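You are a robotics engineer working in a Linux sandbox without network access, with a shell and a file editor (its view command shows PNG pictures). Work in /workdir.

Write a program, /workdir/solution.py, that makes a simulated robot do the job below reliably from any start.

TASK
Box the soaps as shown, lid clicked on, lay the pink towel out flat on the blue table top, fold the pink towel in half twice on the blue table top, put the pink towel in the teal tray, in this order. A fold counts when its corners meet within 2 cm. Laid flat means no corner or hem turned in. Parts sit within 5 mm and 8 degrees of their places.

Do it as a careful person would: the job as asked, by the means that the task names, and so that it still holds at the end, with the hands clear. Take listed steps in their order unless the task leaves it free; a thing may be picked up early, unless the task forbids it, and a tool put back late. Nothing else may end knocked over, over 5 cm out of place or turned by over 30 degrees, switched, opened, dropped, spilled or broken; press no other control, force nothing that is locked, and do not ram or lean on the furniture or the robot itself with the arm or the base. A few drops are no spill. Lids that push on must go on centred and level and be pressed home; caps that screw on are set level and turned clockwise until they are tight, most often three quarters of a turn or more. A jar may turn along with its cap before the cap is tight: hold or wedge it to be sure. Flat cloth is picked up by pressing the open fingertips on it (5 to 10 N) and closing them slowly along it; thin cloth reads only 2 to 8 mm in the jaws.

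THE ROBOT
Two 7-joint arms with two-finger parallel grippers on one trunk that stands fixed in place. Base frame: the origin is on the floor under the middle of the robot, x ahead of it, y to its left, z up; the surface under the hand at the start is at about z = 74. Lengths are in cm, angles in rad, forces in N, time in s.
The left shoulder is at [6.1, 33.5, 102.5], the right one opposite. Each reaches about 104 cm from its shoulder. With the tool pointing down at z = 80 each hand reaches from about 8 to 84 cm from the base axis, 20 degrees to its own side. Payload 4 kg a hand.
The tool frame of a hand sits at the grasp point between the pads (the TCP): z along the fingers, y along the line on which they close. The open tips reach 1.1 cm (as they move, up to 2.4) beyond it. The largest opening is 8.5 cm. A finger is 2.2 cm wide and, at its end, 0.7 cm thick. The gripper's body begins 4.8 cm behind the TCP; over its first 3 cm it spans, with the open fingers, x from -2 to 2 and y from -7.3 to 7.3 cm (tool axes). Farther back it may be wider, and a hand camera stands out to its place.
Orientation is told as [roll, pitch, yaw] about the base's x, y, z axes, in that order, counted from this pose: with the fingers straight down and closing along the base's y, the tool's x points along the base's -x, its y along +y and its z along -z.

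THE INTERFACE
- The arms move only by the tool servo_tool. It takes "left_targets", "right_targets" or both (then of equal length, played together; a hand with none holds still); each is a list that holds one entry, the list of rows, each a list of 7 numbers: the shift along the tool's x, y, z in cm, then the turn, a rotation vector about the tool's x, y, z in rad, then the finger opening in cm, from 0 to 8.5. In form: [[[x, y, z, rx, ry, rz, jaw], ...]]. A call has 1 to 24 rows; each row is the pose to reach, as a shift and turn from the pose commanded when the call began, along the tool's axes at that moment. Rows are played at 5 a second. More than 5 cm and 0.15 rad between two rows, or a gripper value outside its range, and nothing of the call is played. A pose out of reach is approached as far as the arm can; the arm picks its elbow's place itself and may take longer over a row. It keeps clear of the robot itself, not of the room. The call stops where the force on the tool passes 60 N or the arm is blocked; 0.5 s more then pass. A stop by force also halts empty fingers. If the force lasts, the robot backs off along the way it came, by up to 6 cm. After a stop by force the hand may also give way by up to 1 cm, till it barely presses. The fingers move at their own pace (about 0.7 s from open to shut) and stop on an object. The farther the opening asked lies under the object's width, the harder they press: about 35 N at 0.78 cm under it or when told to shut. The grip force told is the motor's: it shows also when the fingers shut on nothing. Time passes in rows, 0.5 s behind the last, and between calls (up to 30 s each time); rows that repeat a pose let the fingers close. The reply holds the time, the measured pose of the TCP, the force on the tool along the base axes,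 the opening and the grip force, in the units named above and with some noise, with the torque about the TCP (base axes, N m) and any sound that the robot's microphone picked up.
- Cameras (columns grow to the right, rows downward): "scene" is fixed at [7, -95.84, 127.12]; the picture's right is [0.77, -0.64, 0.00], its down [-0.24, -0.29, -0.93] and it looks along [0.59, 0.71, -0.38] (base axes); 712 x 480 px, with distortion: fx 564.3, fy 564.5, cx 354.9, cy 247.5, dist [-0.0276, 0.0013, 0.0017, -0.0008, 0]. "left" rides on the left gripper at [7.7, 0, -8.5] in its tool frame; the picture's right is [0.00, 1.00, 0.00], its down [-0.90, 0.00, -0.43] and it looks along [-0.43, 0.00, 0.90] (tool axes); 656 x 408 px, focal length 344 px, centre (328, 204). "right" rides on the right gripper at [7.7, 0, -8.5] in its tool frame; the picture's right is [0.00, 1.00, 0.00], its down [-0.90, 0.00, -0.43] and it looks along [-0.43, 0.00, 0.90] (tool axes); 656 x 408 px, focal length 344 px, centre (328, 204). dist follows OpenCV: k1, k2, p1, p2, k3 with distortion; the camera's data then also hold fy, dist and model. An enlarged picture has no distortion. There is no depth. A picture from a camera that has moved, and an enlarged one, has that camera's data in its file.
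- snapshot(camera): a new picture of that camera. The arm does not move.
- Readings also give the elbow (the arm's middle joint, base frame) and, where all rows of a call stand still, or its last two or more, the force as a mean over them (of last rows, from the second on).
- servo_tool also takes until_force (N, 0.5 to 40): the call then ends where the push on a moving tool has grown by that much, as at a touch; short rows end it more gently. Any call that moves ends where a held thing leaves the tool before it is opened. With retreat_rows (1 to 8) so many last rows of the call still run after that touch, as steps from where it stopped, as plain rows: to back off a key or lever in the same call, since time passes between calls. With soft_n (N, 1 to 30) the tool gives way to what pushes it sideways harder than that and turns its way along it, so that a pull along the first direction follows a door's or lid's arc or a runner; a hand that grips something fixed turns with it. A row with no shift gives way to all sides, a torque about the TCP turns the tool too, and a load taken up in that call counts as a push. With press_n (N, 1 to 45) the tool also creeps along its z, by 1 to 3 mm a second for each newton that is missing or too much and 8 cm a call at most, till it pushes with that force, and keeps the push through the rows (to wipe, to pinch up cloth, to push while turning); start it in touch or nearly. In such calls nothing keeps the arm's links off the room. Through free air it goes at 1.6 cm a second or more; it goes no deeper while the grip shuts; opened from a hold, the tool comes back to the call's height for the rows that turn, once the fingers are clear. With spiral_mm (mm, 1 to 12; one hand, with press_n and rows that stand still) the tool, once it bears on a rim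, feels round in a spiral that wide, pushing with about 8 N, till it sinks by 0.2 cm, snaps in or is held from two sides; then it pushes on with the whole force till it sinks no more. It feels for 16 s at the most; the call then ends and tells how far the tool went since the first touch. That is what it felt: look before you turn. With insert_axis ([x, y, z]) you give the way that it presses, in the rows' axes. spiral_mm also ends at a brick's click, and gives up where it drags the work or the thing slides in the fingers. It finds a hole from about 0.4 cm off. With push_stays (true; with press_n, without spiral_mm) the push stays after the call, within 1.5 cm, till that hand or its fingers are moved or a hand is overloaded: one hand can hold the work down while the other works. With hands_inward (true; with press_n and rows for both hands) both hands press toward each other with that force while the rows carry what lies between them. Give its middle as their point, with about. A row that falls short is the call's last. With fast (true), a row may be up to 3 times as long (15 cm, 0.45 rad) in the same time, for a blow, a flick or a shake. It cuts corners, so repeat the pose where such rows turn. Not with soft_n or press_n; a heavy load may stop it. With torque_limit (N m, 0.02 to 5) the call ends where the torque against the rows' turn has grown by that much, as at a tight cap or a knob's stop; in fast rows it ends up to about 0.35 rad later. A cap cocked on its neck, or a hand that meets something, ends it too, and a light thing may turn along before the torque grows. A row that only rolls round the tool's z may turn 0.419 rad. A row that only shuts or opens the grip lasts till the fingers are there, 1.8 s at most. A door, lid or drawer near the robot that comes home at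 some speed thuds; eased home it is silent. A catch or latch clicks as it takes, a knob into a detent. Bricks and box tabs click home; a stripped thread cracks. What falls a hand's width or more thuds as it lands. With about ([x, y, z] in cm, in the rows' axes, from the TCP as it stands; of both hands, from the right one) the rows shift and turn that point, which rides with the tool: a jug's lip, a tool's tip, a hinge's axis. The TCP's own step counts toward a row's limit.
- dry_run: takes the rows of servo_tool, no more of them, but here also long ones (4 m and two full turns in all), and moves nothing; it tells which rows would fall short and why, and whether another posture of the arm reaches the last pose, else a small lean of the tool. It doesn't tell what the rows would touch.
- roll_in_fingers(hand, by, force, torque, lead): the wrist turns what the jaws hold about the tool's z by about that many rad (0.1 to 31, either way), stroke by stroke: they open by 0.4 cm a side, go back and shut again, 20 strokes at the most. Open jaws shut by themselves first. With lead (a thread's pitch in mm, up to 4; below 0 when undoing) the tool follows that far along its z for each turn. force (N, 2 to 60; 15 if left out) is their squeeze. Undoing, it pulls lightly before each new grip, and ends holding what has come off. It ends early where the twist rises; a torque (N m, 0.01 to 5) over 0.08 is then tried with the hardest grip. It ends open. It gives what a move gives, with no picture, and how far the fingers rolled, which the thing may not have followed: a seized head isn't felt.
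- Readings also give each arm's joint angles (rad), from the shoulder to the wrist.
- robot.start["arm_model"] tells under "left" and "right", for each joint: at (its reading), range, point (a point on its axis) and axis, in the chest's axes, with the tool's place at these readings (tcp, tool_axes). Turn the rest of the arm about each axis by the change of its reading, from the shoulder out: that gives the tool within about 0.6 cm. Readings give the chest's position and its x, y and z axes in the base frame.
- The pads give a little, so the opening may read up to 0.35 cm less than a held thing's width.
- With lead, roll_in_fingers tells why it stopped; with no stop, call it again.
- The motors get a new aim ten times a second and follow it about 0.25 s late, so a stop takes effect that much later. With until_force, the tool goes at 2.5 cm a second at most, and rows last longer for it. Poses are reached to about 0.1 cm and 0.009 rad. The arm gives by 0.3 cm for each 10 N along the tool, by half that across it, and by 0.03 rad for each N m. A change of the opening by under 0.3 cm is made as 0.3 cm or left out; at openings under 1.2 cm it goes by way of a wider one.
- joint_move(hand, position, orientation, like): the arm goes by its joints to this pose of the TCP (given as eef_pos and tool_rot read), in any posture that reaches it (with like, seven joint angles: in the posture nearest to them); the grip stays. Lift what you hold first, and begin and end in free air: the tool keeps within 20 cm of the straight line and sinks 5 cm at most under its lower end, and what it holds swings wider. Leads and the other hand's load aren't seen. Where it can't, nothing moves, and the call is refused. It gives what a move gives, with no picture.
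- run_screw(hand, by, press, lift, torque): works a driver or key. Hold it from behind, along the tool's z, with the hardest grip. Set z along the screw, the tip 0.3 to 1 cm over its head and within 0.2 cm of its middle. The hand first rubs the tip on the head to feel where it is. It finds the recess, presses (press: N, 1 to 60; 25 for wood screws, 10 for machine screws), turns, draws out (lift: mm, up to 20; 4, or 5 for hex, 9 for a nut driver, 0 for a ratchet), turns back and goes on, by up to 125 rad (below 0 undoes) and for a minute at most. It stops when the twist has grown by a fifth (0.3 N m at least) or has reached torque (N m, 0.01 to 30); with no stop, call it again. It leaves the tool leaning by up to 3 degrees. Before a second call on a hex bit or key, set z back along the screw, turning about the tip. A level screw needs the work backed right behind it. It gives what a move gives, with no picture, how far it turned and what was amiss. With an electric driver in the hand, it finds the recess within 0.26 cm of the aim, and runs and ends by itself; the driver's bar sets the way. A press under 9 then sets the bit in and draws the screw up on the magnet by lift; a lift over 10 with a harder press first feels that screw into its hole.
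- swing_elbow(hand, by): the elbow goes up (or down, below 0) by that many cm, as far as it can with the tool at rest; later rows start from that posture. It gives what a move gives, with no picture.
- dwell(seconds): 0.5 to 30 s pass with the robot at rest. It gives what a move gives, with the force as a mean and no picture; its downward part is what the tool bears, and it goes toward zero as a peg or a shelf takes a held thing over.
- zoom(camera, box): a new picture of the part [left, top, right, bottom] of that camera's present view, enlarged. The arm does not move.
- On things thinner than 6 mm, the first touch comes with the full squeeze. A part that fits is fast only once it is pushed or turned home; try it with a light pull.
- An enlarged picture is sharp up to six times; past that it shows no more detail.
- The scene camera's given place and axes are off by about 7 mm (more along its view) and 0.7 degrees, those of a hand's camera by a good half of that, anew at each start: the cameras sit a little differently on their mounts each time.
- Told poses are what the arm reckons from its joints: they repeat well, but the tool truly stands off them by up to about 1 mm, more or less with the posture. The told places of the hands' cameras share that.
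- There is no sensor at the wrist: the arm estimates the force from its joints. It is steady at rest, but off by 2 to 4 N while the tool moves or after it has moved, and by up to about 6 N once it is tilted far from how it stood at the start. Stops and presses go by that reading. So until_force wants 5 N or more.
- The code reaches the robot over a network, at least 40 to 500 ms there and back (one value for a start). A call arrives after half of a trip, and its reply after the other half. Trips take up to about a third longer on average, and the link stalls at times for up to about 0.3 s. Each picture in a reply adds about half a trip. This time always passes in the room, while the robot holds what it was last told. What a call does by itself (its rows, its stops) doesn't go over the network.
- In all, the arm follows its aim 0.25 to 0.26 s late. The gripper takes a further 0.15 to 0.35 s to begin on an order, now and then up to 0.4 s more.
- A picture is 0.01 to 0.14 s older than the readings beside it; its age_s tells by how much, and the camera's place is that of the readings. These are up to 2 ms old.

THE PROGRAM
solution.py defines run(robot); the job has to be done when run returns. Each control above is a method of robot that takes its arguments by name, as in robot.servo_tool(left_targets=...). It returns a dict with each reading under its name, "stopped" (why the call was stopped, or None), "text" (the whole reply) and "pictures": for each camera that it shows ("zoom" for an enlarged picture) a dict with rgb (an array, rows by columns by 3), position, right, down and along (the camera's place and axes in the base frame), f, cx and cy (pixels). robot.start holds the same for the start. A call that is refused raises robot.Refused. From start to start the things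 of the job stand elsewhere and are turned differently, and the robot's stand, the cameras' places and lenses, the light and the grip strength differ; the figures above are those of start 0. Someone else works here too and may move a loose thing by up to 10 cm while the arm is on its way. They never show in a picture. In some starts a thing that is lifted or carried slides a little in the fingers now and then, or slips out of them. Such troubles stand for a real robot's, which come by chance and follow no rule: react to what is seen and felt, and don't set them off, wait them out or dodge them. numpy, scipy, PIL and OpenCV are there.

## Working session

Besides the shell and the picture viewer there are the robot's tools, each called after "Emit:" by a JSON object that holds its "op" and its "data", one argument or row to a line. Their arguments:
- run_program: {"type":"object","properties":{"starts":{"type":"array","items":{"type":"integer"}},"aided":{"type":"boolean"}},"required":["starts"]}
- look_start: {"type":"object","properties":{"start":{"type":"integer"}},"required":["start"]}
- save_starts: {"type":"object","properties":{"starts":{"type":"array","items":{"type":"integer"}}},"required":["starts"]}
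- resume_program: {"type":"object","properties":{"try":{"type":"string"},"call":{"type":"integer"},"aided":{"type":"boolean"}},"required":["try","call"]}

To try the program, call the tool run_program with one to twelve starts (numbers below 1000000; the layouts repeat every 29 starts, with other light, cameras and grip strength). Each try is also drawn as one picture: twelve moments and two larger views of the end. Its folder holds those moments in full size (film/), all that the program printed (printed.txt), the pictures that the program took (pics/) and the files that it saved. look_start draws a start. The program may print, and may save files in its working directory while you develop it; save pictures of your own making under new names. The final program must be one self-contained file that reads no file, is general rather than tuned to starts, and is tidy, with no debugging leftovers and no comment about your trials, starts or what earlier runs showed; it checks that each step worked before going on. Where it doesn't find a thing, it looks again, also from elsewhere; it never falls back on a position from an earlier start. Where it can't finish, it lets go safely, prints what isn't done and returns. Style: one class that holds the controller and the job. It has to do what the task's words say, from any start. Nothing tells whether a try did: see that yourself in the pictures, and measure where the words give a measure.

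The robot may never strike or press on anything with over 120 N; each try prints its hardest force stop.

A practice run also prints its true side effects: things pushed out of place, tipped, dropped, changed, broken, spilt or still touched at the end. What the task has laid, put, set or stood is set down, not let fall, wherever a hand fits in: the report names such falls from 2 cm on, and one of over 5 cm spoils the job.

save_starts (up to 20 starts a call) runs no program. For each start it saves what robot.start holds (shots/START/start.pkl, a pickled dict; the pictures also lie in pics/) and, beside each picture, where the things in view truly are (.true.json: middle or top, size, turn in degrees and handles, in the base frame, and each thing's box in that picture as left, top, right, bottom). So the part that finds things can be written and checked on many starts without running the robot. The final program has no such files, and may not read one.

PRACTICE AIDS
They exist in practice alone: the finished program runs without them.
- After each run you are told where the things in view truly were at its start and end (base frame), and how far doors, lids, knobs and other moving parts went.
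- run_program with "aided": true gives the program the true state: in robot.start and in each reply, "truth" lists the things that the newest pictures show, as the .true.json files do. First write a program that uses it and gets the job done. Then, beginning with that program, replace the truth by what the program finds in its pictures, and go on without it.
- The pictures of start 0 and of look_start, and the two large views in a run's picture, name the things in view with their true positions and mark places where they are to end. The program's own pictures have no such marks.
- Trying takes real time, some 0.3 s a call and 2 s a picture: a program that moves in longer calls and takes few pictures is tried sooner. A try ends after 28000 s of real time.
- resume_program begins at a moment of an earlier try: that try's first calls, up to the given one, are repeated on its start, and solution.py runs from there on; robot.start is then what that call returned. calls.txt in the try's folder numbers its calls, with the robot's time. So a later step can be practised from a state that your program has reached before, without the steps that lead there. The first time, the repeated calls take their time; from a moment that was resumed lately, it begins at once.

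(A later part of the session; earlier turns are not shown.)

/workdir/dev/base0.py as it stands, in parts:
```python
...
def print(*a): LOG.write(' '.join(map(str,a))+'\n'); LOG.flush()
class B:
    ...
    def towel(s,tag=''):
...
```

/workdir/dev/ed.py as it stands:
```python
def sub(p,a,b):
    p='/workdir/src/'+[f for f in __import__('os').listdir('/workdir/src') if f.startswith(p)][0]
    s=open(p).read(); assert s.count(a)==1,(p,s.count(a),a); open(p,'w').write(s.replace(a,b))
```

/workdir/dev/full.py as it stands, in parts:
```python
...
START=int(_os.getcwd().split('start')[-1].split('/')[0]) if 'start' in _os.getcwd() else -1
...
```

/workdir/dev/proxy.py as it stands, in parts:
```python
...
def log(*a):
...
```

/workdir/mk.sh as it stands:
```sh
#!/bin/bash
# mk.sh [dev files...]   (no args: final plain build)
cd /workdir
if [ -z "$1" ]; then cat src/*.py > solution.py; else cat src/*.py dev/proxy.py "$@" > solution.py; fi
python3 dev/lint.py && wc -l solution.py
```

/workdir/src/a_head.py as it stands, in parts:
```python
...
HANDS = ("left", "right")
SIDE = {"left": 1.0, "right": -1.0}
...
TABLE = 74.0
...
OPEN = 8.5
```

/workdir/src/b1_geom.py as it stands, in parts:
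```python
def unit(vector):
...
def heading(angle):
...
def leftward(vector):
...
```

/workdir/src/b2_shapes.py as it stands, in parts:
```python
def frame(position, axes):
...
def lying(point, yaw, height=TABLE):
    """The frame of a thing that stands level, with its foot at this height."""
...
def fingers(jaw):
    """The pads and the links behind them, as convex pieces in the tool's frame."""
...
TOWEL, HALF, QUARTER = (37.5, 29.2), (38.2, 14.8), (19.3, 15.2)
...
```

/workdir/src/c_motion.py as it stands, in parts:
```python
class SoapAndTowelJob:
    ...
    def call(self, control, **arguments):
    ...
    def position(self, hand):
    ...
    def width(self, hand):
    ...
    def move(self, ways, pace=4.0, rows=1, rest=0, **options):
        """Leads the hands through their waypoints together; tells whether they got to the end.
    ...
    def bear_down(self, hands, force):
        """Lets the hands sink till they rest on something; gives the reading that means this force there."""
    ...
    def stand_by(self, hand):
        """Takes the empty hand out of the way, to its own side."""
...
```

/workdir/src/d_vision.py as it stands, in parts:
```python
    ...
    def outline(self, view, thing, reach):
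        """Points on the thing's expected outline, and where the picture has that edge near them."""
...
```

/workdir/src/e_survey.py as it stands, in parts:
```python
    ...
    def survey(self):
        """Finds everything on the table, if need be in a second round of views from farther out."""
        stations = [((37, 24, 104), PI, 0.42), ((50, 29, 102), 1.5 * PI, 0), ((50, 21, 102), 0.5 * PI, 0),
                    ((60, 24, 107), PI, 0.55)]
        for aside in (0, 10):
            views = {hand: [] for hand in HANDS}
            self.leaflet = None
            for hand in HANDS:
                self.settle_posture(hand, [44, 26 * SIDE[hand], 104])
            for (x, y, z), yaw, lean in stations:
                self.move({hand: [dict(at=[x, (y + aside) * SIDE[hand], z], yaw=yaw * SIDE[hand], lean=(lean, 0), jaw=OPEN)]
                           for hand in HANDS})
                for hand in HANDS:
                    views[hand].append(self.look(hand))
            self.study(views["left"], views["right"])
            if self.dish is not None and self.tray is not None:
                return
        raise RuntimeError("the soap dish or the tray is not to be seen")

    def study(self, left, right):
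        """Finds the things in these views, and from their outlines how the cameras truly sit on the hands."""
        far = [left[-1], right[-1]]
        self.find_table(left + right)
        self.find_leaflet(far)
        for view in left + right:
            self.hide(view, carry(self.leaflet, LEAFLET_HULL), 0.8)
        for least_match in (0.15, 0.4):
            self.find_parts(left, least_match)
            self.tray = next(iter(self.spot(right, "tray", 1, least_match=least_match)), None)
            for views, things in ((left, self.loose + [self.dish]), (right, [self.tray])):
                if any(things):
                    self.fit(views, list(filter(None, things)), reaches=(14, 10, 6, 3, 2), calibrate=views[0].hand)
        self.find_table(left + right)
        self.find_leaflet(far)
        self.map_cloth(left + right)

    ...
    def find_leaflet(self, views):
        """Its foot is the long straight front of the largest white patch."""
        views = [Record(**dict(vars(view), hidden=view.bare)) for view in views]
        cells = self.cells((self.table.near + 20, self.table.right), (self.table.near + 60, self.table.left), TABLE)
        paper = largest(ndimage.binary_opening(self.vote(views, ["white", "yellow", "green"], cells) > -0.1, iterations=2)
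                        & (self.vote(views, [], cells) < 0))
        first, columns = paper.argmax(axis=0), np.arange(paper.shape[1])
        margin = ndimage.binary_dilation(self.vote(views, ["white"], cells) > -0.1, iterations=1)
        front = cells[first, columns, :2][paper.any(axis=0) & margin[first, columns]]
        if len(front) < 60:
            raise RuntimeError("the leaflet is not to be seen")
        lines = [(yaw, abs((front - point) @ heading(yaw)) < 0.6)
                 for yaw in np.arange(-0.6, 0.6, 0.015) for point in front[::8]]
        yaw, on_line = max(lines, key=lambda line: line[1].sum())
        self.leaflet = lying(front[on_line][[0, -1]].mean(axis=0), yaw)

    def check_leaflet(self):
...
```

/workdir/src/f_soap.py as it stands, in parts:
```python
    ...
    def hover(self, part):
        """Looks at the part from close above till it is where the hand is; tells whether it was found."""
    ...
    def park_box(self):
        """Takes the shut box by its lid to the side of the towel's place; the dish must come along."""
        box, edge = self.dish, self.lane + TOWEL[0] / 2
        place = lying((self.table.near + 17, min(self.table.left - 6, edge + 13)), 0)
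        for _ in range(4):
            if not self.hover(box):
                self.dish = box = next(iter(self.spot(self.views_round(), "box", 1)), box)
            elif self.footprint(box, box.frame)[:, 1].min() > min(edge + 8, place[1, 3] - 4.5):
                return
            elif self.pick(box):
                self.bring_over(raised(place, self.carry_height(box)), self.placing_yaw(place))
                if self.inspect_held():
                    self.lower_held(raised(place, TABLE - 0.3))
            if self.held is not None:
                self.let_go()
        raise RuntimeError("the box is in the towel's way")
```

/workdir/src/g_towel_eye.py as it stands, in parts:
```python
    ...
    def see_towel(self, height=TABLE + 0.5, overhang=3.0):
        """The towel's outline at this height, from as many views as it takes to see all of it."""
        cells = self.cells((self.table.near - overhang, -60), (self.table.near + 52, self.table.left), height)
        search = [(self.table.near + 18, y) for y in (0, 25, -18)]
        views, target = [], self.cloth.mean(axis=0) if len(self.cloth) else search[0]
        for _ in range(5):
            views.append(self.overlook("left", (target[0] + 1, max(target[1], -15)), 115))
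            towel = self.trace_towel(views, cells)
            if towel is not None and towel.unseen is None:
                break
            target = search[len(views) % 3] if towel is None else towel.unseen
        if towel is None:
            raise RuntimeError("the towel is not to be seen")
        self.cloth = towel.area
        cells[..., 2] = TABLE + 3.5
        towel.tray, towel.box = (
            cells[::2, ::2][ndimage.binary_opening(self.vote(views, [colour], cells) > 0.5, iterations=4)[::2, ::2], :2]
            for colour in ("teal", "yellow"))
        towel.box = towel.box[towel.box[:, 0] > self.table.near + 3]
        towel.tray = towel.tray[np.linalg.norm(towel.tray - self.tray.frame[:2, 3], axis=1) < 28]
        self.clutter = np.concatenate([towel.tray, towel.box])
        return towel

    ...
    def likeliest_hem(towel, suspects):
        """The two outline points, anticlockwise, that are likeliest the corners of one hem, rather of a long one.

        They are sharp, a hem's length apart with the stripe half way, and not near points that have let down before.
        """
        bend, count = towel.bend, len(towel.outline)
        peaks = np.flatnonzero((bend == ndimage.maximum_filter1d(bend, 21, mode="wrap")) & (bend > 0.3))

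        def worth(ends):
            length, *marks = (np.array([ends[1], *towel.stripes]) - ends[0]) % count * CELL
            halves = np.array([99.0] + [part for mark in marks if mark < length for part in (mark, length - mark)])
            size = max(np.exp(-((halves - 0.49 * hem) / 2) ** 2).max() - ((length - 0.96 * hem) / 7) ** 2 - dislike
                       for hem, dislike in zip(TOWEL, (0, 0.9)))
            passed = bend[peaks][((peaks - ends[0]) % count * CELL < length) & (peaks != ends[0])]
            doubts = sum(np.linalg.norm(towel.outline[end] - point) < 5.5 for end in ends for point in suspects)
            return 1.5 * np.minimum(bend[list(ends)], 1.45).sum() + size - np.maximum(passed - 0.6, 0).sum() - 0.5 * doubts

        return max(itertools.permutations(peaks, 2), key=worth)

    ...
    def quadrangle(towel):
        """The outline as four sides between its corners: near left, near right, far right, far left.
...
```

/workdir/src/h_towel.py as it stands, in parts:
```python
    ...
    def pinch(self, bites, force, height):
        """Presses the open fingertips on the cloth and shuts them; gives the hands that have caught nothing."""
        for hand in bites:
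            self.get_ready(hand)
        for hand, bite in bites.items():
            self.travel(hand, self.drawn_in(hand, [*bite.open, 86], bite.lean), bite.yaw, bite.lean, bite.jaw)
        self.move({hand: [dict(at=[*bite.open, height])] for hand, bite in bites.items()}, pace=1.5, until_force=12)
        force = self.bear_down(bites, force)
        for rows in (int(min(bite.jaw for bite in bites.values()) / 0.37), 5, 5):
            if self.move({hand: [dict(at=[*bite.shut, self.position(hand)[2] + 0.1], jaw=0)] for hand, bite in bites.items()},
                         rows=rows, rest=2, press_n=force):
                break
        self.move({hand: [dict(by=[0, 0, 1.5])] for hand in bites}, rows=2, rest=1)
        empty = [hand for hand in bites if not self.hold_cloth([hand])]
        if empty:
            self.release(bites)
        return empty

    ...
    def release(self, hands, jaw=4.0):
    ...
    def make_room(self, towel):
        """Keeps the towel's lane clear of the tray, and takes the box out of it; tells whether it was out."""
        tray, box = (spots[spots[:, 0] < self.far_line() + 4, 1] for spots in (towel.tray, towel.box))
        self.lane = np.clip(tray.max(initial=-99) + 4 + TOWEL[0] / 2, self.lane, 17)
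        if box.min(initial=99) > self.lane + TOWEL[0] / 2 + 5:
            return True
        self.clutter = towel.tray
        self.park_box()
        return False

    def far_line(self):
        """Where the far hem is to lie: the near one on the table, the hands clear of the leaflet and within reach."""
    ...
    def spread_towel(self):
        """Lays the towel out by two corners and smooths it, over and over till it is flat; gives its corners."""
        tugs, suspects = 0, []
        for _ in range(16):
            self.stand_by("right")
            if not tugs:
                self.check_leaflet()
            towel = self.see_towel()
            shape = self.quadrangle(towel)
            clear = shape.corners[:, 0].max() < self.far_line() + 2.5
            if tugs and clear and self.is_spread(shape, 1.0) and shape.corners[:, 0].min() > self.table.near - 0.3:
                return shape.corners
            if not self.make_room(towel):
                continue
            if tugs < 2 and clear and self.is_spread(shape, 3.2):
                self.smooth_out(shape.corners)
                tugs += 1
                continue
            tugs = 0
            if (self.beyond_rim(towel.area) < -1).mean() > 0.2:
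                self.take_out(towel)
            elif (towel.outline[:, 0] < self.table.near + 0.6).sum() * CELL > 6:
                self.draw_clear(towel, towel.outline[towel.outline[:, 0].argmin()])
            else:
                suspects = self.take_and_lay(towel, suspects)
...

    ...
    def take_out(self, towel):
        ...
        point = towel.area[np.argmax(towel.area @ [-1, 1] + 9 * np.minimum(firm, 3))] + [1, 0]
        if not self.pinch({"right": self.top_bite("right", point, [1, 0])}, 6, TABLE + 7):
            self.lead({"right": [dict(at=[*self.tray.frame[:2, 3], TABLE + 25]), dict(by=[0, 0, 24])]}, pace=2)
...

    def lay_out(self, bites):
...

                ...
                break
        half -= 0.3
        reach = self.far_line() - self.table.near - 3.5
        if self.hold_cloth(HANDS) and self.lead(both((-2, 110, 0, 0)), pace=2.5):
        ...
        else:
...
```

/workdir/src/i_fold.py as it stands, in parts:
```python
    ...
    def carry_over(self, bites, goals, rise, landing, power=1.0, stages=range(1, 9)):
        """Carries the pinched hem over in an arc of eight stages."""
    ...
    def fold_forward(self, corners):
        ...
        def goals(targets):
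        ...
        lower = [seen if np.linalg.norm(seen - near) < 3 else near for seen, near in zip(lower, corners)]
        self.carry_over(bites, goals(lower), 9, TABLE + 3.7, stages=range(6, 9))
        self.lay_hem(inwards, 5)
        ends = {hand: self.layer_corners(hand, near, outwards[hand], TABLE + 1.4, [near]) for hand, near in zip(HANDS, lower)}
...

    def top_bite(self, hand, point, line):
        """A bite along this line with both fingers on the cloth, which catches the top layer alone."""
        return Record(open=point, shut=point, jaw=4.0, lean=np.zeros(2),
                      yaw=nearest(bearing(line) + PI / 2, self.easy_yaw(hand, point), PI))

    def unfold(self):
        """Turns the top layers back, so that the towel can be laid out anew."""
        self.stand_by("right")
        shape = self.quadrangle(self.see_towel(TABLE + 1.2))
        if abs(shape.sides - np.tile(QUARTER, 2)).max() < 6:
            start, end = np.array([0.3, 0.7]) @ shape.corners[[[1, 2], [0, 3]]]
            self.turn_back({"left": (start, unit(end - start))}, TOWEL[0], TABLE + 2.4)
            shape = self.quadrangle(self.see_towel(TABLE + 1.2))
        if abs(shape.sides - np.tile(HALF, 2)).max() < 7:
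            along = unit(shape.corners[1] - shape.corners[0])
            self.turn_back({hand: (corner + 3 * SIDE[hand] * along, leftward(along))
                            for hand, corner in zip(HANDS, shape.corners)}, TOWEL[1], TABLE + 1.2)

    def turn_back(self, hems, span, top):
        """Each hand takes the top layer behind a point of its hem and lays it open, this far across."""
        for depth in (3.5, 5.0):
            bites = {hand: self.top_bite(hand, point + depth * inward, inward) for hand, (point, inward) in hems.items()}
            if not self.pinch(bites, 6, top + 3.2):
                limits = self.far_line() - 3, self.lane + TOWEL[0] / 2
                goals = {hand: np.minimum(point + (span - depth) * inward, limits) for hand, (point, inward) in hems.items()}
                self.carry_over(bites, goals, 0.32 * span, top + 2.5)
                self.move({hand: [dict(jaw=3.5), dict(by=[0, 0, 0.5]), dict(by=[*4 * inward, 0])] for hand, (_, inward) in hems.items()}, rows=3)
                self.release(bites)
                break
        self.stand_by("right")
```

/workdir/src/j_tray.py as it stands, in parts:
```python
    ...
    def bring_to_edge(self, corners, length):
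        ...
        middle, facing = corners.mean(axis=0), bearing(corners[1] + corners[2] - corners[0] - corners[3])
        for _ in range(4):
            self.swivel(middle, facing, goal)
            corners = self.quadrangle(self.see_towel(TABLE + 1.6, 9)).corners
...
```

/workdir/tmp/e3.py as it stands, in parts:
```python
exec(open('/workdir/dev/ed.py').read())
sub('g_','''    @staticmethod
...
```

```bash
cd /workdir && cat > tmp/e4.py <<'E'
exec(open('/workdir/dev/ed.py').read())
sub('h_','        half -= 0.3\n','        half = min(half - 0.3, TOWEL[0] / 2 + 0.3)\n')
sub('g_','''        towel.box = towel.box[towel.box[:, 0] > self.table.near + 3]
''','''        towel.box = towel.box[(np.linalg.norm(towel.box - self.dish.frame[:2, 3], axis=1) < 22) & (towel.box[:, 0] > self.table.near + 3)]
''')
sub('h_','''        self.clutter = towel.tray
        self.park_box()
        return False
''','''        self.clutter = towel.tray
        return not self.park_box()
''')
sub('f_','''        """Takes the shut box by its lid to the side of the towel's place; the dish must come along."""''','''        """Takes the shut box by its lid to the side of the towel's lane; tells whether there was need to."""''')
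sub('f_','''        for _ in range(4):
            if not self.hover(box):''','''        for tries in range(4):
            if not self.hover(box):''')
sub('f_','''place[1, 3] - 4.5):
                return
''','''place[1, 3] - 4.5):
                return tries > 0
''')
sub('e_','''        if len(front) < 60:
            raise RuntimeError("the leaflet is not to be seen")
        lines = [(yaw, abs((front - point) @ heading(yaw)) < 0.6)
                 for yaw in np.arange(-0.6, 0.6, 0.015) for point in front[::8]]
        yaw, on_line = max(lines, key=lambda line: line[1].sum())
        self.leaflet = lying(front[on_line][[0, -1]].mean(axis=0), yaw)
''','''        if len(front) > 60:
            lines = [(yaw, abs((front - point) @ heading(yaw)) < 0.6)
                     for yaw in np.arange(-0.6, 0.6, 0.015) for point in front[::8]]
            yaw, on_line = max(lines, key=lambda line: line[1].sum())
            self.leaflet = lying(front[on_line][[0, -1]].mean(axis=0), yaw)
''')
sub('e_','''        self.find_leaflet(far)
        for view in left + right:
''','''        self.find_leaflet(far)
        if self.leaflet is None:
            return
        for view in left + right:
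''')
sub('e_','''            if self.dish is not None and self.tray is not None:
                return
        raise RuntimeError("the soap dish or the tray is not to be seen")''','''            if self.leaflet is not None and self.dish and self.tray:
                return
        raise RuntimeError("the leaflet, the soap dish or the tray is not to be seen")''')
sub('e_','self.table.near + 60, self.table.left), TABLE)','self.table.near + 66, self.table.left), TABLE)')
sub('i_','''        self.carry_over(bites, goals(lower), 9, TABLE + 3.7, stages=range(6, 9))
''','''        # What a side has lost in length has gone into the bite, and stands out beyond the fingers.
        surplus = np.clip(TOWEL[1] - np.linalg.norm(lower - corners[[3, 2]], axis=1), 0, 1.3)
        self.carry_over(bites, goals(lower + np.outer(surplus, leftward(along))), 9, TABLE + 3.7, stages=range(6, 9))
''')
E
python3 tmp/e4.py; for s in 15 67; do grep -v "quadrangle\|make_room\|DUMP\|see_towel" runs/055_start$s/log.txt | sed -n '/^QUARTER/,$p' | cut -c1-150 | head -70; done
```

```text
QUARTER False gap 1.98 est [2.0] o/u/l [[-0.3,0.4],[1.3,0.2],[-0.0,1.7]] z [2.2,1.3,0.5,0.3]
      TRUE [[34.1,-14.9,76.2],[34.5,-15.2,74.3],[32.8,-15.2,74.5],[34.3,-16.5,75.3]] top 78.9 open 0.27
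  #240 506s pinch  -> [] l [44.2,-12.6,78.8,3.2] w0.44 r [46.0,-38.0,98.9,3.1] w8.49
 #245 520s turn_back {left:[[44.4, -16.2],[-0.0, 1.0]]} 37.50 76.40 -> None 
      TRUE [[34.0,24.1,74.3],[35.7,-13.4,74.3],[34.1,-13.4,74.6],[40.4,8.5,77.7]] top 78.0 open 0.49
  #255 550s pinch  -> [] l [37.3,20.7,78.0,1.6] w0.39 r [37.2,-10.7,78.4,4.7] w0.85
 #260 567s turn_back {left:[[33.8, 20.7],[1.0, -0.0]] right:[[33.7, -10.6],[1.0, -0.0]]} 29.20 75.20 -> None 
#260 567s unfold  -> None 
      TRUE [[56.6,22.8,76.4],[66.8,-12.6,75.2],[68.5,-12.0,77.4],[55.4,7.1,74.3]] top 77.8 open 0.45
#280 604s draw_clear towel [67.7, -10.3] -> None 
      TRUE [[56.9,24.0,75.4],[62.2,-8.4,74.9],[65.7,-7.3,74.4],[51.7,9.3,74.3]] top 78.7 open 0.43
#293 632s draw_clear towel [65.1, -5.4] -> None 
      TRUE [[57.3,24.0,75.5],[56.9,-5.1,74.9],[60.4,-4.1,74.3],[48.4,11.0,74.2]] top 79.0 open 0.41
#307 662s pinch  -> [] l [58.9,22.3,77.9,4.3] w0.44 r [57.8,-3.1,77.7,1.9] w0.48
#331 707s lay_out  -> None l [58.9,28.1,85.2,4.7] w6.05 r [59.2,-18.4,85.0,1.6] w6.05
      TRUE [[55.9,29.9,74.8],[37.7,0.0,75.2],[60.7,-18.1,74.8],[42.1,11.0,74.4]] top 76.3 open 0.58
#346 740s draw_clear towel [59.8, -17.1] -> None 
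      TRUE [[56.7,31.1,74.6],[36.5,1.8,75.1],[56.2,-12.8,74.8],[40.8,13.8,74.4]] top 77.9 open 0.52
#360 770s draw_clear towel [55.8, 29.5] -> None 
      TRUE [[54.4,25.4,74.5],[34.1,-2.6,75.1],[57.9,-17.5,74.7],[38.4,8.4,74.4]] top 77.5 open 0.53
#374 799s draw_clear towel [56.9, -16.6] -> None 
      TRUE [[55.8,26.6,74.6],[33.9,-2.1,75.0],[55.1,-11.7,74.7],[37.5,10.8,74.4]] top 78.9 open 0.46
#388 832s pinch  -> [] l [57.0,23.6,77.8,4.6] w0.44 r [53.4,-10.1,77.6,1.8] w0.48
#410 878s lay_out  -> None l [59.1,28.8,84.9,4.7] w6.05 r [59.1,-18.9,84.8,1.6] w6.00
      TRUE [[58.9,30.1,74.3],[39.3,0.1,75.1],[61.3,-18.7,75.2],[42.9,11.1,74.4]] top 75.7 open 0.57
#425 911s pinch  -> [] l [41.8,0.2,77.8,2.4] w0.28 r [60.7,-17.4,77.4,2.1] w0.53
   ! #431 row 24 (right hand): the held thing left the tool; the comm
#436 942s lay_out  -> None l [57.5,19.9,84.8,1.6] w6.05 r [57.6,-10.1,84.8,2.2] w6.00
      TRUE [[28.6,20.5,67.3],[58.1,21.7,74.9],[59.9,-7.0,74.6],[28.0,-9.2,68.0]] top 75.2 open 0.83
#451 974s draw_clear towel [27.9, 2.9] -> None 
      TRUE [[25.9,16.5,70.9],[58.3,21.9,74.8],[60.5,-7.0,74.5],[26.8,-6.6,74.1]] top 77.8 open 0.83
#465 1004s draw_clear towel [26.1, 13.3] -> None 
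      TRUE [[30.0,13.2,74.3],[58.3,21.9,74.8],[60.5,-7.0,74.5],[28.0,-2.4,74.4]] top 77.9 open 0.69
#479 1034s draw_clear towel [27.9, -2.2] -> None 
      TRUE [[34.1,12.3,74.3],[58.3,22.0,74.9],[60.5,-7.1,74.5],[33.5,1.6,74.4]] top 78.8 open 0.56
#493 1065s pinch  -> [] l [56.2,20.4,77.7,3.1] w0.32 r [36.8,12.0,77.8,3.8] w0.37
#508 1099s lay_out  -> None l [59.0,21.5,85.1,4.7] w5.96 r [59.2,-12.2,85.0,4.7] w6.00
      TRUE [[59.6,-13.9,74.3],[60.2,22.7,74.5],[31.4,23.2,74.3],[31.5,-14.3,74.3]] top 75.4 open 0.98
#522 1130s smooth_out [[31.2, 23.4], [31.4, -14.5], [59.8, -13.8], [60.1, 22.7]] -> None 
      TRUE [[62.3,-14.9,74.3],[62.7,22.8,74.5],[33.0,23.0,74.3],[32.8,-13.9,74.3]] top 74.8 open 1.0
FLAT open 1.00 top 74.80 t 1140
#534 1162s pinch  -> [] l [61.1,21.5,77.7,4.7] w0.32 r [60.7,-13.5,77.7,1.5] w0.32
HALF True gaps [1.3,0.3] est [1.4,0.5] L,R [[-0.6,-1.2],[-0.3,-0.0]] crept [[0.5,0.3],[0.1,-0.3]]
      TRUE [[32.6,-14.2,75.0],[32.9,22.1,75.3],[33.5,23.3,74.3],[32.9,-14.2,74.3]] top 75.8 open 0.51
#558 1212s pinch  -> [] l [38.9,19.4,77.9,3.1] w1.13 r [45.9,-38.0,98.9,3.1] w8.51
QUARTER False gap 1.58 est [1.7] o/u/l [[-1.1,-0.2],[0.4,0.3],[0.1,0.4]] z [3.3,1.6,1.0,0.3]
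      TRUE [[32.6,-14.2,75.0],[32.7,-14.5,75.6],[33.2,-13.0,77.3],[33.0,-14.1,74.3]] top 77.7 open 0.26
  #580 1278s pinch  -> [] l [42.8,-11.2,78.9,3.1] w0.44 r [46.0,-38.0,99.0,3.1] w8.51
 #585 1292s turn_back {left:[[42.8, -14.7],[0.0, 1.0]]} 37.50 76.40 -> None 
      TRUE [[34.3,-12.7,75.1],[48.6,5.2,75.8],[33.8,16.8,75.1],[34.6,-12.7,74.3]] top 77.7 open 0.48
#587 1295s unfold  -> None 
      TRUE [[34.3,-12.7,75.1],[48.6,5.2,75.8],[33.8,16.8,75.1],[34.6,-12.7,74.3]] top 77.7 open 0.48
#600 1326s pinch  -> [] l [35.3,19.0,78.4,4.7] w0.48 r [35.9,-11.0,78.1,1.6] w0.32
   ! #620 row 3 (left hand): the held thing left the tool; the comman
#620 1365s lay_out  -> None l [59.2,27.3,79.4,4.7] w5.75 r [59.0,-17.7,79.5,1.6] w6.05
      TRUE [[59.3,-19.9,74.6],[41.2,10.3,74.3],[63.5,22.4,77.2],[41.2,1.9,74.3]] top 78.6 open 0.51
#635 1400s pinch  -> [] l [62.3,23.4,77.8,2.4] w0.37 r [43.8,9.9,77.7,3.8] w0.32
#645 1427s lay_out  -> None l [59.1,18.7,84.7,4.7] w6.05 r [59.0,-9.3,84.6,4.7] w6.07
      TRUE [[27.1,-10.6,71.3],[60.3,-11.1,76.0],[64.6,16.4,74.6],[27.9,19.0,74.0]] top 76.0 open 0.93
#660 1460s draw_clear towel [26.1, 13.5] -> None 
      TRUE [[26.4,-7.4,73.2],[60.3,-11.1,76.0],[64.8,16.4,74.6],[32.1,15.0,74.3]] top 77.7 open 0.8
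#676 1494s draw_clear towel [26.1, -5.5] -> None 
      TRUE [[31.6,-4.5,74.8],[60.3,-11.1,76.0],[64.9,16.3,74.6],[32.2,11.4,74.3]] top 78.0 open 0.69
#690 1527s pinch  -> [] l [63.0,14.7,77.5,3.1] w0.28 r [34.8,10.6,77.8,3.6] w0.28
#704 1561s lay_out  -> None l [59.0,22.8,84.9,4.7] w6.05 r [59.0,-13.1,85.0,4.7] w6.00
      TRUE [[33.4,-16.2,74.6],[31.5,21.5,74.3],[60.6,22.8,74.3],[60.9,-13.5,75.5]] top 75.6 open 0.98
#718 1591s smooth_out [[31.1, 21.5], [33.1, -16.4], [61.0, -13.7], [60.6, 23.5]] -> None 
      TRUE [[33.3,-15.5,74.6],[32.6,22.1,74.3],[62.3,23.2,74.3],[62.9,-14.3,75.1]] top 75.1 open 1.0
FLAT open 1.00 top 75.10 t 1601
#731 1625s pinch  -> [] l [60.4,21.4,77.6,4.7] w0.39 r [61.1,-13.3,77.5,1.6] w0.28
QUARTER False gap 1.75 est [1.7] o/u/l [[0.1,0.1],[1.1,-0.3],[0.4,1.3]] z [2.4,1.3,0.9,0.3]
      TRUE [[34.5,-14.2,76.4],[34.6,-14.1,74.3],[33.3,-14.5,74.9],[34.9,-15.2,75.3]] top 78.5 open 0.26
   ! #230 row 4 (left hand): the held thing left the tool; the comman
  #232 456s pinch  -> [] l [44.9,-11.5,79.3,3.2] w0.85 r [45.9,-38.1,98.9,3.1] w8.51
 #237 470s turn_back {left:[[45.1, -15.0],[-0.1, 1.0]]} 37.50 76.40 -> None 
      TRUE [[33.2,19.0,74.3],[36.7,9.1,76.1],[34.8,11.1,74.6],[34.3,15.9,75.1]] top 78.7 open 0.24
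#239 474s unfold  -> None 
      TRUE [[33.2,19.0,74.3],[36.7,9.1,76.1],[34.8,11.1,74.6],[34.3,15.9,75.1]] top 78.7 open 0.24
#254 507s pinch  -> [right] l [35.8,18.4,87.2,3.7] w4.03 r [43.8,4.8,88.0,4.1] w3.96
      TRUE [[33.6,18.5,74.3],[36.0,9.0,75.8],[34.4,11.3,74.5],[34.2,15.7,75.2]] top 78.6 open 0.24
   ! #260 {'right hand out of reach, approached as far a': 'row 13 (row 13: the arm would meet the other arm; short by 3.9 cm and 0.087 rad)'}
   ! #261 {'left hand out of reach, approached as far as': 'row 1 (row 1: the arm would meet the other arm; short by 2.7 cm and 0.087 rad)'}
   ! #262 {'left hand out of reach, approached as far as': 'row 1 (row 1: the arm would meet the other arm; short by 1.5 cm and 0.0 rad)'}
   ! #264 {'the right wrist leant on something, up to 6 ': ''}
   ! #265 {'the right wrist leant on something, up to 9 ': ''}
   ! #266 {'the right wrist leant on something, up to 15': ''}
   ! #267 {'the right wrist leant on something, up to 15': ''}
   ! #268 {'the right wrist leant on something, up to 19': ''}
   ! #269 {'the right wrist leant on something, up to 20': ''}
   ! #270 {'the right wrist leant on something, up to 23': ''}
   ! #271 {'the right wrist leant on something, up to 26': ''}
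#274 551s pinch  -> [right,left] l [46.8,22.4,114.5,3.1] w4.00 r [36.2,11.0,87.8,2.2] w3.96
      TRUE [[35.1,23.8,74.3],[35.0,13.5,74.4],[34.1,16.8,74.3],[35.0,20.9,75.2]] top 78.7 open 0.24
#287 579s draw_clear towel [36.8, 24.4] -> None 
      TRUE [[37.9,17.9,74.3],[37.9,7.6,74.4],[37.0,10.9,74.3],[37.8,15.1,75.2]] top 78.7 open 0.24
#301 607s pinch  -> [] l [50.4,19.3,78.0,3.3] w0.44 r [44.6,1.8,78.9,2.3] w0.33
#315 639s lay_out  -> None l [59.4,21.9,84.8,4.7] w6.03 r [59.4,-11.1,84.6,1.6] w5.99
      TRUE [[49.3,17.9,74.3],[54.5,-7.6,74.3],[47.8,14.5,74.3],[49.7,20.5,75.2]] top 79.0 open 0.29
 #339 675s park_box  -> None 
      TRUE [[49.3,17.9,74.3],[54.5,-7.6,74.3],[47.8,14.5,74.3],[49.7,20.5,75.2]] top 79.0 open 0.29
#356 710s pinch  -> [left] l [50.3,13.8,87.3,2.1] w3.96 r [56.0,-5.6,86.8,1.8] w4.00
      TRUE [[49.0,17.6,74.3],[54.1,-7.5,74.3],[48.1,14.7,74.3],[49.5,20.3,75.1]] top 79.0 open 0.3
#370 744s pinch  -> [] l [59.8,23.2,78.0,4.9] w0.48 r [55.9,-5.7,77.8,3.3] w0.33
#386 776s lay_out  -> None l [59.4,25.2,85.0,4.7] w5.96 r [59.5,-14.7,85.1,4.7] w5.99
      TRUE [[47.5,17.3,74.3],[65.0,-12.3,74.3],[36.8,-3.9,74.4],[48.1,25.3,74.4]] top 76.9 open 0.65
#402 810s pinch  -> [] l [39.3,-2.6,77.7,2.8] w0.44 r [63.3,-10.2,77.8,3.1] w0.37
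   ! #403 {'left hand out of reach, approached as far as': 'row 3 (row 3: the arm would meet the other arm; short by 2.5 cm and 0.017 rad)'}
   ! #404 {'left hand out of reach, approached as far as': 'row 1 (row 1: the arm would meet the other arm; short by 1.5 cm and 0.0 rad)'}
#415 842s lay_out  -> None l [59.4,19.4,84.7,1.6] w6.03 r [59.5,-8.9,85.3,1.6] w6.07
      TRUE [[27.2,-13.5,71.8],[61.1,-9.5,75.6],[60.5,18.6,74.3],[28.3,16.1,68.8]] top 75.7 open 0.89
 #426 861s park_box  -> None 
      TRUE [[27.2,-13.5,71.8],[61.1,-9.5,75.6],[60.5,18.6,74.3],[28.3,16.1,68.8]] top 75.7 open 0.89
 #434 877s settle_posture left [46,38.00,99] -> None 
#442 897s draw_clear towel [26.4, -3.0] -> None 
      TRUE [[29.2,-8.5,74.3],[61.9,-9.6,75.5],[62.0,19.1,74.3],[26.2,12.4,71.9]] top 78.2 open 0.83
#456 924s draw_clear towel [26.4, 9.9] -> None 
      TRUE [[30.0,-4.2,74.3],[62.2,-9.6,75.5],[62.1,19.1,74.3],[31.2,10.0,74.3]] top 78.6 open 0.72
#471 955s pinch  -> [] l [32.5,-3.3,77.7,2.6] w0.44 r [60.2,-8.5,77.7,3.5] w0.30
#485 987s lay_out  -> None l [59.3,23.1,84.4,1.6] w6.03 r [59.3,-12.7,84.8,1.6] w5.99
      TRUE [[61.1,23.5,74.5],[61.8,-13.2,74.3],[33.4,-13.7,74.3],[33.2,23.9,74.6]] top 75.5 open 0.97
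#499 1015s smooth_out [[33.1, 24.1], [33.3, -13.9], [61.9, -13.2], [61.5, 23.8]] -> None 
      TRUE [[62.4,24.6,74.4],[62.8,-13.1,74.3],[33.4,-13.7,74.3],[33.2,23.9,74.6]] top 75.0 open 1.0
FLAT open 1.00 top 75.00 t 1024
#512 1047s pinch  -> [] l [60.9,23.3,77.6,4.7] w0.30 r [61.2,-11.9,77.8,1.6] w0.30
HALF True gaps [1.2,0.6] est [1.4,0.8] L,R [[-0.3,-1.2],[0.6,-0.1]] crept [[-0.4,-0.1],[0.3,0.1]]
#529 1078s settle_posture right [46,-38.00,99] -> None 
      TRUE [[32.5,22.6,75.0],[34.3,-13.7,75.4],[33.7,-13.6,74.3],[32.8,23.8,74.4]] top 76.1 open 0.52
#538 1101s pinch  -> [] l [38.8,20.0,78.0,3.2] w1.44 r [46.0,-38.0,99.0,3.1] w8.51
QUARTER False gap 19.56 est [1.9] o/u/l [[-17.9,6.4],[-0.2,-1.9],[0.1,-0.7]] z [0.0,2.0,1.2,0.3]
      TRUE [[35.7,-13.7,76.0],[34.5,-14.0,75.2],[33.8,-13.9,74.3],[27.6,4.1,74.0]] top 78.7 open 0.35
#556 1142s unfold  -> None 
      TRUE [[35.7,-13.7,76.0],[34.5,-14.0,75.2],[33.8,-13.9,74.3],[27.6,4.1,74.0]] top 78.7 open 0.35
#570 1171s draw_clear towel [26.5, 4.1] -> None 
      TRUE [[40.3,-13.0,75.9],[38.7,-13.0,75.2],[38.1,-12.8,74.3],[34.4,5.2,74.3]] top 78.4 open 0.35
#583 1197s draw_clear towel [51.0, -15.0] -> None 
      TRUE [[39.1,-6.5,76.1],[37.4,-6.6,75.3],[36.8,-6.5,74.3],[32.9,12.1,74.3]] top 77.8 open 0.34
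#598 1229s pinch  -> [] l [40.8,17.3,78.2,2.7] w0.44 r [49.6,-6.4,78.3,1.6] w0.44
#612 1261s lay_out  -> None l [59.4,21.6,84.4,1.6] w6.03 r [59.2,-11.2,84.5,1.6] w5.99
      TRUE [[31.4,12.5,74.3],[49.7,-15.3,75.0],[49.9,-1.3,74.3],[54.4,30.0,74.3]] top 76.8 open 0.75
#628 1295s pinch  -> [] l [34.1,12.1,77.8,2.2] w0.30 r [51.0,-13.1,77.9,1.9] w0.30
```

```bash
cd /workdir && grep -h "   ! " runs/05[345]*/log.txt | sed 's/#[0-9]* //; s/[0-9.]\+/N/g' | cut -c1-110 | sort | uniq -c | sort -rn | head -30; grep -l "leant" runs/04*/log.txt runs/05*/log.txt; grep -h "turn_back\|^  #.*pinch" runs/05[345]*/log.txt | grep pinch | sed 's/.*pinch//' | head -40
```

```text
     30    ! {'heard': 'snap'}
     14    ! row N (left hand): the held thing left the tool; the comman
      6    ! {'the right wrist leant on something, up to N': ''}
      5    ! {'right hand out of reach, approached as far a': "row N (row N: the arm would meet the robot's body; shor
      4    ! {'left hand out of reach, approached as far as': 'row N (row N: the arm would meet the other arm; short b
      4    ! row N (left hand): it sank and bears again, or is held from
      2    ! {'the right wrist leant on something, up to N ': ''}
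      2    ! {'right hand out of reach, approached as far a': 'row N (row N: joint N at its end (N is at the shoulder)
      2    ! row N (right hand): the held thing left the tool; the comma
      1    ! {'right hand out of reach, approached as far a': 'row N (row N: the arm would meet the other arm; short b
      1    ! row N (right hand): the held thing left the tool; the comm
      1    ! row N (right hand): the force on the tool passed its limit 
runs/049_start13/log.txt
runs/055_start67/log.txt
  -> [] l [45.6,19.1,78.3,1.6] w0.85 r [45.6,-12.3,78.2,4.7] w0.45
  -> [] l [44.7,-11.2,79.2,3.2] w0.71 r [45.9,-38.0,99.0,3.1] w8.51
  -> [] l [34.9,20.6,78.6,1.7] w0.39 r [38.2,-10.4,78.4,4.8] w0.44
  -> [] l [37.2,21.2,78.5,1.7] w0.39 r [40.3,-9.7,78.4,4.8] w0.87
  -> [] l [43.4,19.0,78.3,1.6] w0.40 r [44.7,-12.4,78.5,4.8] w0.79
  -> [] l [51.9,-14.0,78.8,3.1] w1.05 r [45.9,-38.1,98.9,3.1] w8.53
  -> [] l [45.6,19.0,78.3,1.6] w0.44 r [45.8,-12.5,78.3,4.7] w0.53
  -> [] l [44.2,-12.6,78.8,3.2] w0.44 r [46.0,-38.0,98.9,3.1] w8.49
  -> [] l [37.3,20.7,78.0,1.6] w0.39 r [37.2,-10.7,78.4,4.7] w0.85
  -> [] l [42.8,-11.2,78.9,3.1] w0.44 r [46.0,-38.0,99.0,3.1] w8.51
  -> [] l [52.0,-10.9,78.8,3.1] w0.49 r [46.0,-38.0,99.0,3.1] w8.51
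  -> [] l [47.0,22.6,78.1,1.5] w0.43 r [45.3,-8.2,78.2,4.7] w1.12
  -> [] l [48.9,-10.1,78.9,3.2] w0.48 r [45.9,-38.0,99.0,3.1] w8.52
  -> [] l [39.7,22.5,78.0,1.7] w0.44 r [43.2,-8.8,78.5,4.8] w0.84
  -> [] l [51.3,-10.9,79.3,3.1] w0.44 r [45.9,-38.0,98.9,3.1] w8.53
  -> [] l [45.0,21.6,78.4,1.5] w0.51 r [44.2,-9.8,78.5,4.7] w0.92
  -> [] l [42.6,19.4,78.3,1.6] w0.77 r [44.6,-12.6,78.3,4.8] w0.28
  -> [] l [44.9,-11.5,79.3,3.2] w0.85 r [45.9,-38.1,98.9,3.1] w8.51
  -> [] l [43.4,-9.4,79.2,3.2] w0.63 r [46.1,-38.0,99.0,3.1] w8.47
  -> [right] l [34.8,22.0,87.3,1.6] w4.00 r [36.9,-9.2,87.3,4.8] w4.00
  -> [] l [36.4,22.1,78.3,1.6] w0.44 r [38.5,-9.0,78.5,4.8] w0.37
  -> [] l [48.5,-4.6,79.0,3.0] w0.40 r [46.1,-37.9,99.1,3.1] w8.51
  -> [] l [46.1,28.9,78.0,1.5] w0.43 r [43.0,-2.8,78.4,4.6] w0.92
```

```bash
cd /workdir && grep -n "see_towel 75" runs/055_start60/log.txt runs/055_start61/log.txt | cut -c1-100 | head; cat > tmp/e5.py <<'E'
exec(open('/workdir/dev/ed.py').read())
sub('h_','''until_force=12)
        force = self.bear_down(bites, force)
''','''until_force=12)
        if any(np.linalg.norm(self.position(hand)[:2] - bite.open) > 2.5 for hand, bite in bites.items()):
            self.release(bites)
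            return list(bites)
        force = self.bear_down(bites, force)
''')
sub('g_','''            return 1.5 * np.minimum(bend[list(ends)], 1.45).sum() + size - np.maximum(passed - 0.6, 0).sum() - 0.5 * doubts
''','''            crowded = max(16 - pdist(towel.outline[list(ends)])[0], 0)
            return 1.5 * np.minimum(bend[list(ends)], 1.45).sum() + size - np.maximum(passed - 0.6, 0).sum() - 0.5 * doubts - crowded
''')
sub('g_','''        They are sharp, a hem's length apart with the stripe half way, and not near points that have let down before.
''','''        They are sharp, a hem's length apart with the stripe half way, far enough apart for two hands, and
        not near points that have let down before.
''')
sub('h_','for _ in range(16):','for _ in range(30):')
sub('i_','''    def top_bite(self, hand, point, line):
        """A bite along this line with both fingers on the cloth, which catches the top layer alone."""
        return Record(open=point, shut=point, jaw=4.0, lean=np.zeros(2),
''','''    def top_bite(self, hand, point, line, jaw):
        """A bite along this line with both fingers on the cloth: the wider it is, the more layers it catches."""
        return Record(open=point, shut=point, jaw=jaw, lean=np.zeros(2),
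''')
E
python3 tmp/e5.py
cat > dev/h_exp.py <<'E'
def HOOK(j,P,S):
    def exp():
        j.call('dwell',seconds=0.5); j.jaw={h:OPEN for h in HANDS}
        c=j.quadrangle(j.see_towel(TABLE+1.2)).corners; along=unit(c[1]-c[0]); half=np.linalg.norm(c[1]-c[0])>30
        if half:
            for depth,jaw,f,a in [(3.5,3.0,6,3),(4.5,3.0,6,3),(3.5,3.4,6,3),(4.5,3.4,6,3),(3.0,2.6,6,3),(4,3.4,4,3),(4.5,4,4,3),(5,4,6,3),(3.5,4,6,3),(3.5,3.0,6,3),(4.5,3.0,6,3)]:
                b={h:j.top_bite(h,k+a*SIDE[h]*along+depth*leftward(along),leftward(along),jaw) for h,k in zip(HANDS,c)}
                rel=j.release; W=[]
                j.release=lambda hs,jaw=4.0:(W.append([j.width(h) for h in hs]),rel(hs,jaw))
                if not j.pinch(b,f,TABLE+4.4):
                    j.move({h:[dict(by=[0,0,2])] for h in b},rest=2); w=[j.width(h) for h in b]; j.move({h:[dict(by=[0,0,-3])] for h in b}); W.append(w); j.release(b)
                j.release=rel; log('EXP',depth,jaw,f,W[0])
        else:
            start,end=np.array([0.4,0.6])@c[[[1,2],[0,3]]]; inw=unit(end-start)
            for depth,jaw,f in [(4,4.5,6),(4,5,6),(4.5,5.5,6),(5,5,6),(5,6,6),(3.5,4,6),(4,4.5,8),(4,5,4),(4,4.5,6),(4,5,6),(4.5,5.5,6)]:
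                b={'left':j.top_bite('left',start+depth*inw,inw,jaw)}
                rel=j.release; W=[]
                j.release=lambda hs,jaw=4.0:(W.append([j.width(h) for h in hs]),rel(hs,jaw))
                if not j.pinch(b,f,TABLE+5.6):
                    j.move({h:[dict(by=[0,0,2])] for h in b},rest=2); w=[j.width(h) for h in b]; j.move({h:[dict(by=[0,0,-3])] for h in b}); W.append(w); j.release(b)
                j.release=rel; log('EXP',depth,jaw,f,W[0])
        j.see_towel()
    j.finish_towel=exp
E
echo "055 flat1" > tmp/resume.txt; ./mk.sh dev/full.py dev/h_exp.py
```

```text
runs/055_start60/log.txt:32:#183 323s see_towel 75.10 -> towel 
runs/055_start60/log.txt:37:#207 378s see_towel 75.60 -> towel 
runs/055_start60/log.txt:41:#222 409s see_towel 75.60 9 -> towel 
runs/055_start61/log.txt:27:#150 300s see_towel 75.10 -> towel 
runs/055_start61/log.txt:32: #172 354s see_towel 75.20 -> towel 
runs/055_start61/log.txt:37: #186 390s see_towel 75.20 -> towel 
runs/055_start61/log.txt:67:#299 645s see_towel 75.10 -> towel 
runs/055_start61/log.txt:72:#322 703s see_towel 75.60 -> towel 
runs/055_start61/log.txt:76:#336 736s see_towel 75.60 9 -> towel 
1853 solution.py
```

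Emit:
{"op": "resume_program", "data": {
  "try": "055_start60",
  "call": 183,
  "aided": true
}}

```text
start 60: the program ran to its end; ended at 648 s after 137 calls; force stops 0; side effects: none; picture: runs/056_start60/film.png
truly, at the start (base frame, cm): soap dish middle [45.6, 23.1, 75.1], turned 164.0 degrees; drain grid middle [48.5, 53.4, 75.4], turned 160.0 degrees; green soap middle [42.5, 37.0, 75.2], turned 148.0 degrees; green soap middle [72.8, 21.1, 75.2], turned -159.0 degrees; soap dish lid middle [64.9, 33.4, 75.4], turned 123.0 degrees; pink towel middle [56.8, 1.5, 76.0], its own corners [[64.8, 7.8, 75.7], [63.7, -6.0, 74.3], [64.3, -11.9, 74.3], [49.7, 12.5, 75.6]], 33% lying open; blue table top top [64.2, 2.0, 74.0], turned -90.0 degrees; towel tray top [51.9, -36.7, 74.4], turned -105.0 degrees
truly, at the end (base frame, cm): soap dish middle [46.3, 35.7, 75.1], turned 180.0 degrees; soap dish lid middle [46.3, 35.7, 76.6], turned 180.0 degrees; pink towel middle [37.0, 3.3, 75.0], its own corners [[28.4, 21.5, 74.3], [30.2, -14.3, 74.8], [33.0, -15.9, 74.8], [31.2, 18.8, 75.3]], 45% lying open; towel tray top [51.9, -36.7, 74.4], turned -105.0 degrees; teal tray middle [51.9, -36.7, 75.7], turned -105.0 degrees
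Not done: lay the towel out flat; fold the towel in half twice; put the towel in the tray
```

Emit:
{"op": "resume_program", "data": {
  "try": "055_start61",
  "call": 172,
  "aided": true
}}

```text
start 61: the program ran to its end; ended at 652 s after 136 calls; force stops 0; side effects: none; picture: runs/057_start61/film.png
truly, at the start (base frame, cm): soap dish middle [58.4, 34.1, 75.1], turned -172.0 degrees; drain grid middle [43.0, 15.1, 75.4], turned -10.0 degrees; green soap middle [39.2, 32.8, 75.2], turned 73.0 degrees; green soap middle [57.3, 7.3, 75.2], turned 68.0 degrees; soap dish lid middle [62.9, 20.8, 75.4], turned -5.0 degrees; pink towel middle [50.4, -8.6, 76.0], its own corners [[60.0, -7.3, 74.4], [51.8, -18.3, 74.3], [49.4, -22.9, 76.1], [50.3, 3.7, 74.5]], 29% lying open; blue table top top [69.2, -8.0, 74.0], turned -90.0 degrees; towel tray top [58.1, -39.5, 74.4], turned -99.0 degrees; teal tray middle [58.1, -39.5, 75.7], turned -99.0 degrees
truly, at the end (base frame, cm): soap dish middle [58.4, 34.0, 75.1], turned -172.0 degrees; soap dish lid middle [58.4, 34.0, 76.6], turned 8.0 degrees; pink towel middle [46.4, -7.5, 75.9], its own corners [[39.8, -14.3, 74.3], [44.2, -17.1, 74.8], [41.0, -9.7, 75.1], [42.0, -9.1, 75.3]], 22% lying open; blue table top top [69.2, -8.0, 74.0], turned -90.0 degrees; towel tray top [58.1, -39.5, 74.4], turned -99.0 degrees; teal tray middle [58.1, -39.5, 75.7], turned -99.0 degrees
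Not done: lay the towel out flat; fold the towel in half twice; put the towel in the tray
```

```bash
cd /workdir; grep -h "EXP\|Error" runs/056*/log.txt runs/057*/log.txt
```

```text
EXP 3.50 3.00 6 [0.41, 0.0]
EXP 4.50 3.00 6 [0.0, 0.68]
EXP 3.50 3.40 6 [0.44, 0.31]
EXP 4.50 3.40 6 [0.44, 0.41]
EXP 3.00 2.60 6 [0.44, 0.2]
EXP 4 3.40 4 [0.44, 0.85]
EXP 4.50 4 4 [0.82, 0.44]
EXP 5 4 6 [0.88, 0.44]
EXP 3.50 4 6 [0.88, 0.44]
EXP 3.50 3.00 6 [0.48, 0.44]
EXP 4.50 3.00 6 [0.61, 0.41]
EXP 4 4.50 6 [0.72]
EXP 4 5 6 [1.28]
EXP 4.50 5.50 6 [1.36]
EXP 5 5 6 [1.44]
EXP 5 6 6 [1.52]
EXP 3.50 4 6 [1.48]
EXP 4 4.50 8 [1.6]
EXP 4 5 4 [1.56]
EXP 4 4.50 6 [1.52]
EXP 4 5 6 [1.6]
EXP 4.50 5.50 6 [1.76]
```

```bash
cd /workdir && cat > tmp/e6.py <<'E'
exec(open('/workdir/dev/ed.py').read())
s=open('/workdir/src/i_fold.py').read()
a=s.index('    def unfold(self)')
s=s[:a]+'''    def unfold(self):
        """Turns the top layers back, so that the towel can be laid out anew."""
        self.stand_by("right")
        shape, hands = self.quadrangle(self.see_towel(TABLE + 1.2)), HANDS
        if abs(shape.sides - np.tile(QUARTER, 2)).max() < 6:
            start, end = np.array([0.4, 0.6]) @ shape.corners[[[1, 2], [0, 3]]]
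            self.turn_back({"left": (start, unit(end - start))}, TOWEL[0], TABLE + 2.4, 4.4)
            shape = self.quadrangle(self.see_towel(TABLE + 1.2))
            # Where the inner layer has stayed behind, the left corner is bare already.
            hands = HANDS if shape.stray < 2 else ["right"]
        if abs(shape.sides - np.tile(HALF, 2)).max() < 7:
            along, corners = unit(shape.corners[1] - shape.corners[0]), dict(zip(HANDS, shape.corners))
            self.turn_back({hand: (corners[hand] + 3 * SIDE[hand] * along, leftward(along)) for hand in hands},
                           TOWEL[1], TABLE + 1.2, 3.4)

    def turn_back(self, hems, span, top, jaw):
        """Each hand takes the upper cloth behind a point of its hem and lays it open, this far across."""
        depth = 3.8
        for wider in (0, 0.4, 0.8):
            bites = {hand: self.top_bite(hand, point + depth * inward, inward, jaw + wider) for hand, (point, inward) in hems.items()}
            if not self.pinch(bites, 6, top + 3.2):
                limits = self.far_line() - depth, self.lane + TOWEL[0] / 2
                goals = {hand: np.minimum(point + (span - depth) * inward, limits) for hand, (point, inward) in hems.items()}
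                self.carry_over(bites, goals, 0.32 * span, top + 2.5)
                self.move({hand: [dict(jaw=3.5), dict(by=[0, 0, 0.5]), dict(by=[*depth * inward, 0])]
                           for hand, (_, inward) in hems.items()}, rows=3)
                self.release(bites)
                break
        self.stand_by("right")
'''
open('/workdir/src/i_fold.py','w').write(s)
sub('h_','self.top_bite("right", point, [1, 0])','self.top_bite("right", point, [1, 0], 4.0)')
E
python3 tmp/e6.py
cat > dev/h_force.py <<'E'
ATTEMPTS=3
def HOOK(j,P,S):
    f=j.corners_meet; stage={0:'quarter',1:'quarter',2:'half',3:'tray'}[START%4]
    def g(p,s):
        r=f(p,s)
        if s==stage and j.attempt==0: log('FORCED',s,r); return False
        return r
    j.corners_meet=g
E
./mk.sh dev/full.py dev/h_force.py; python3 -c "
for s in (87,88,89,90,91,92,93,94,96,97,98,102): print(s,s%29,s%4,end=' | ')"
```

```text
1842 solution.py
87 0 3 | 88 1 0 | 89 2 1 | 90 3 2 | 91 4 3 | 92 5 0 | 93 6 1 | 94 7 2 | 96 9 0 | 97 10 1 | 98 11 2 | 102 15 2 | 
```

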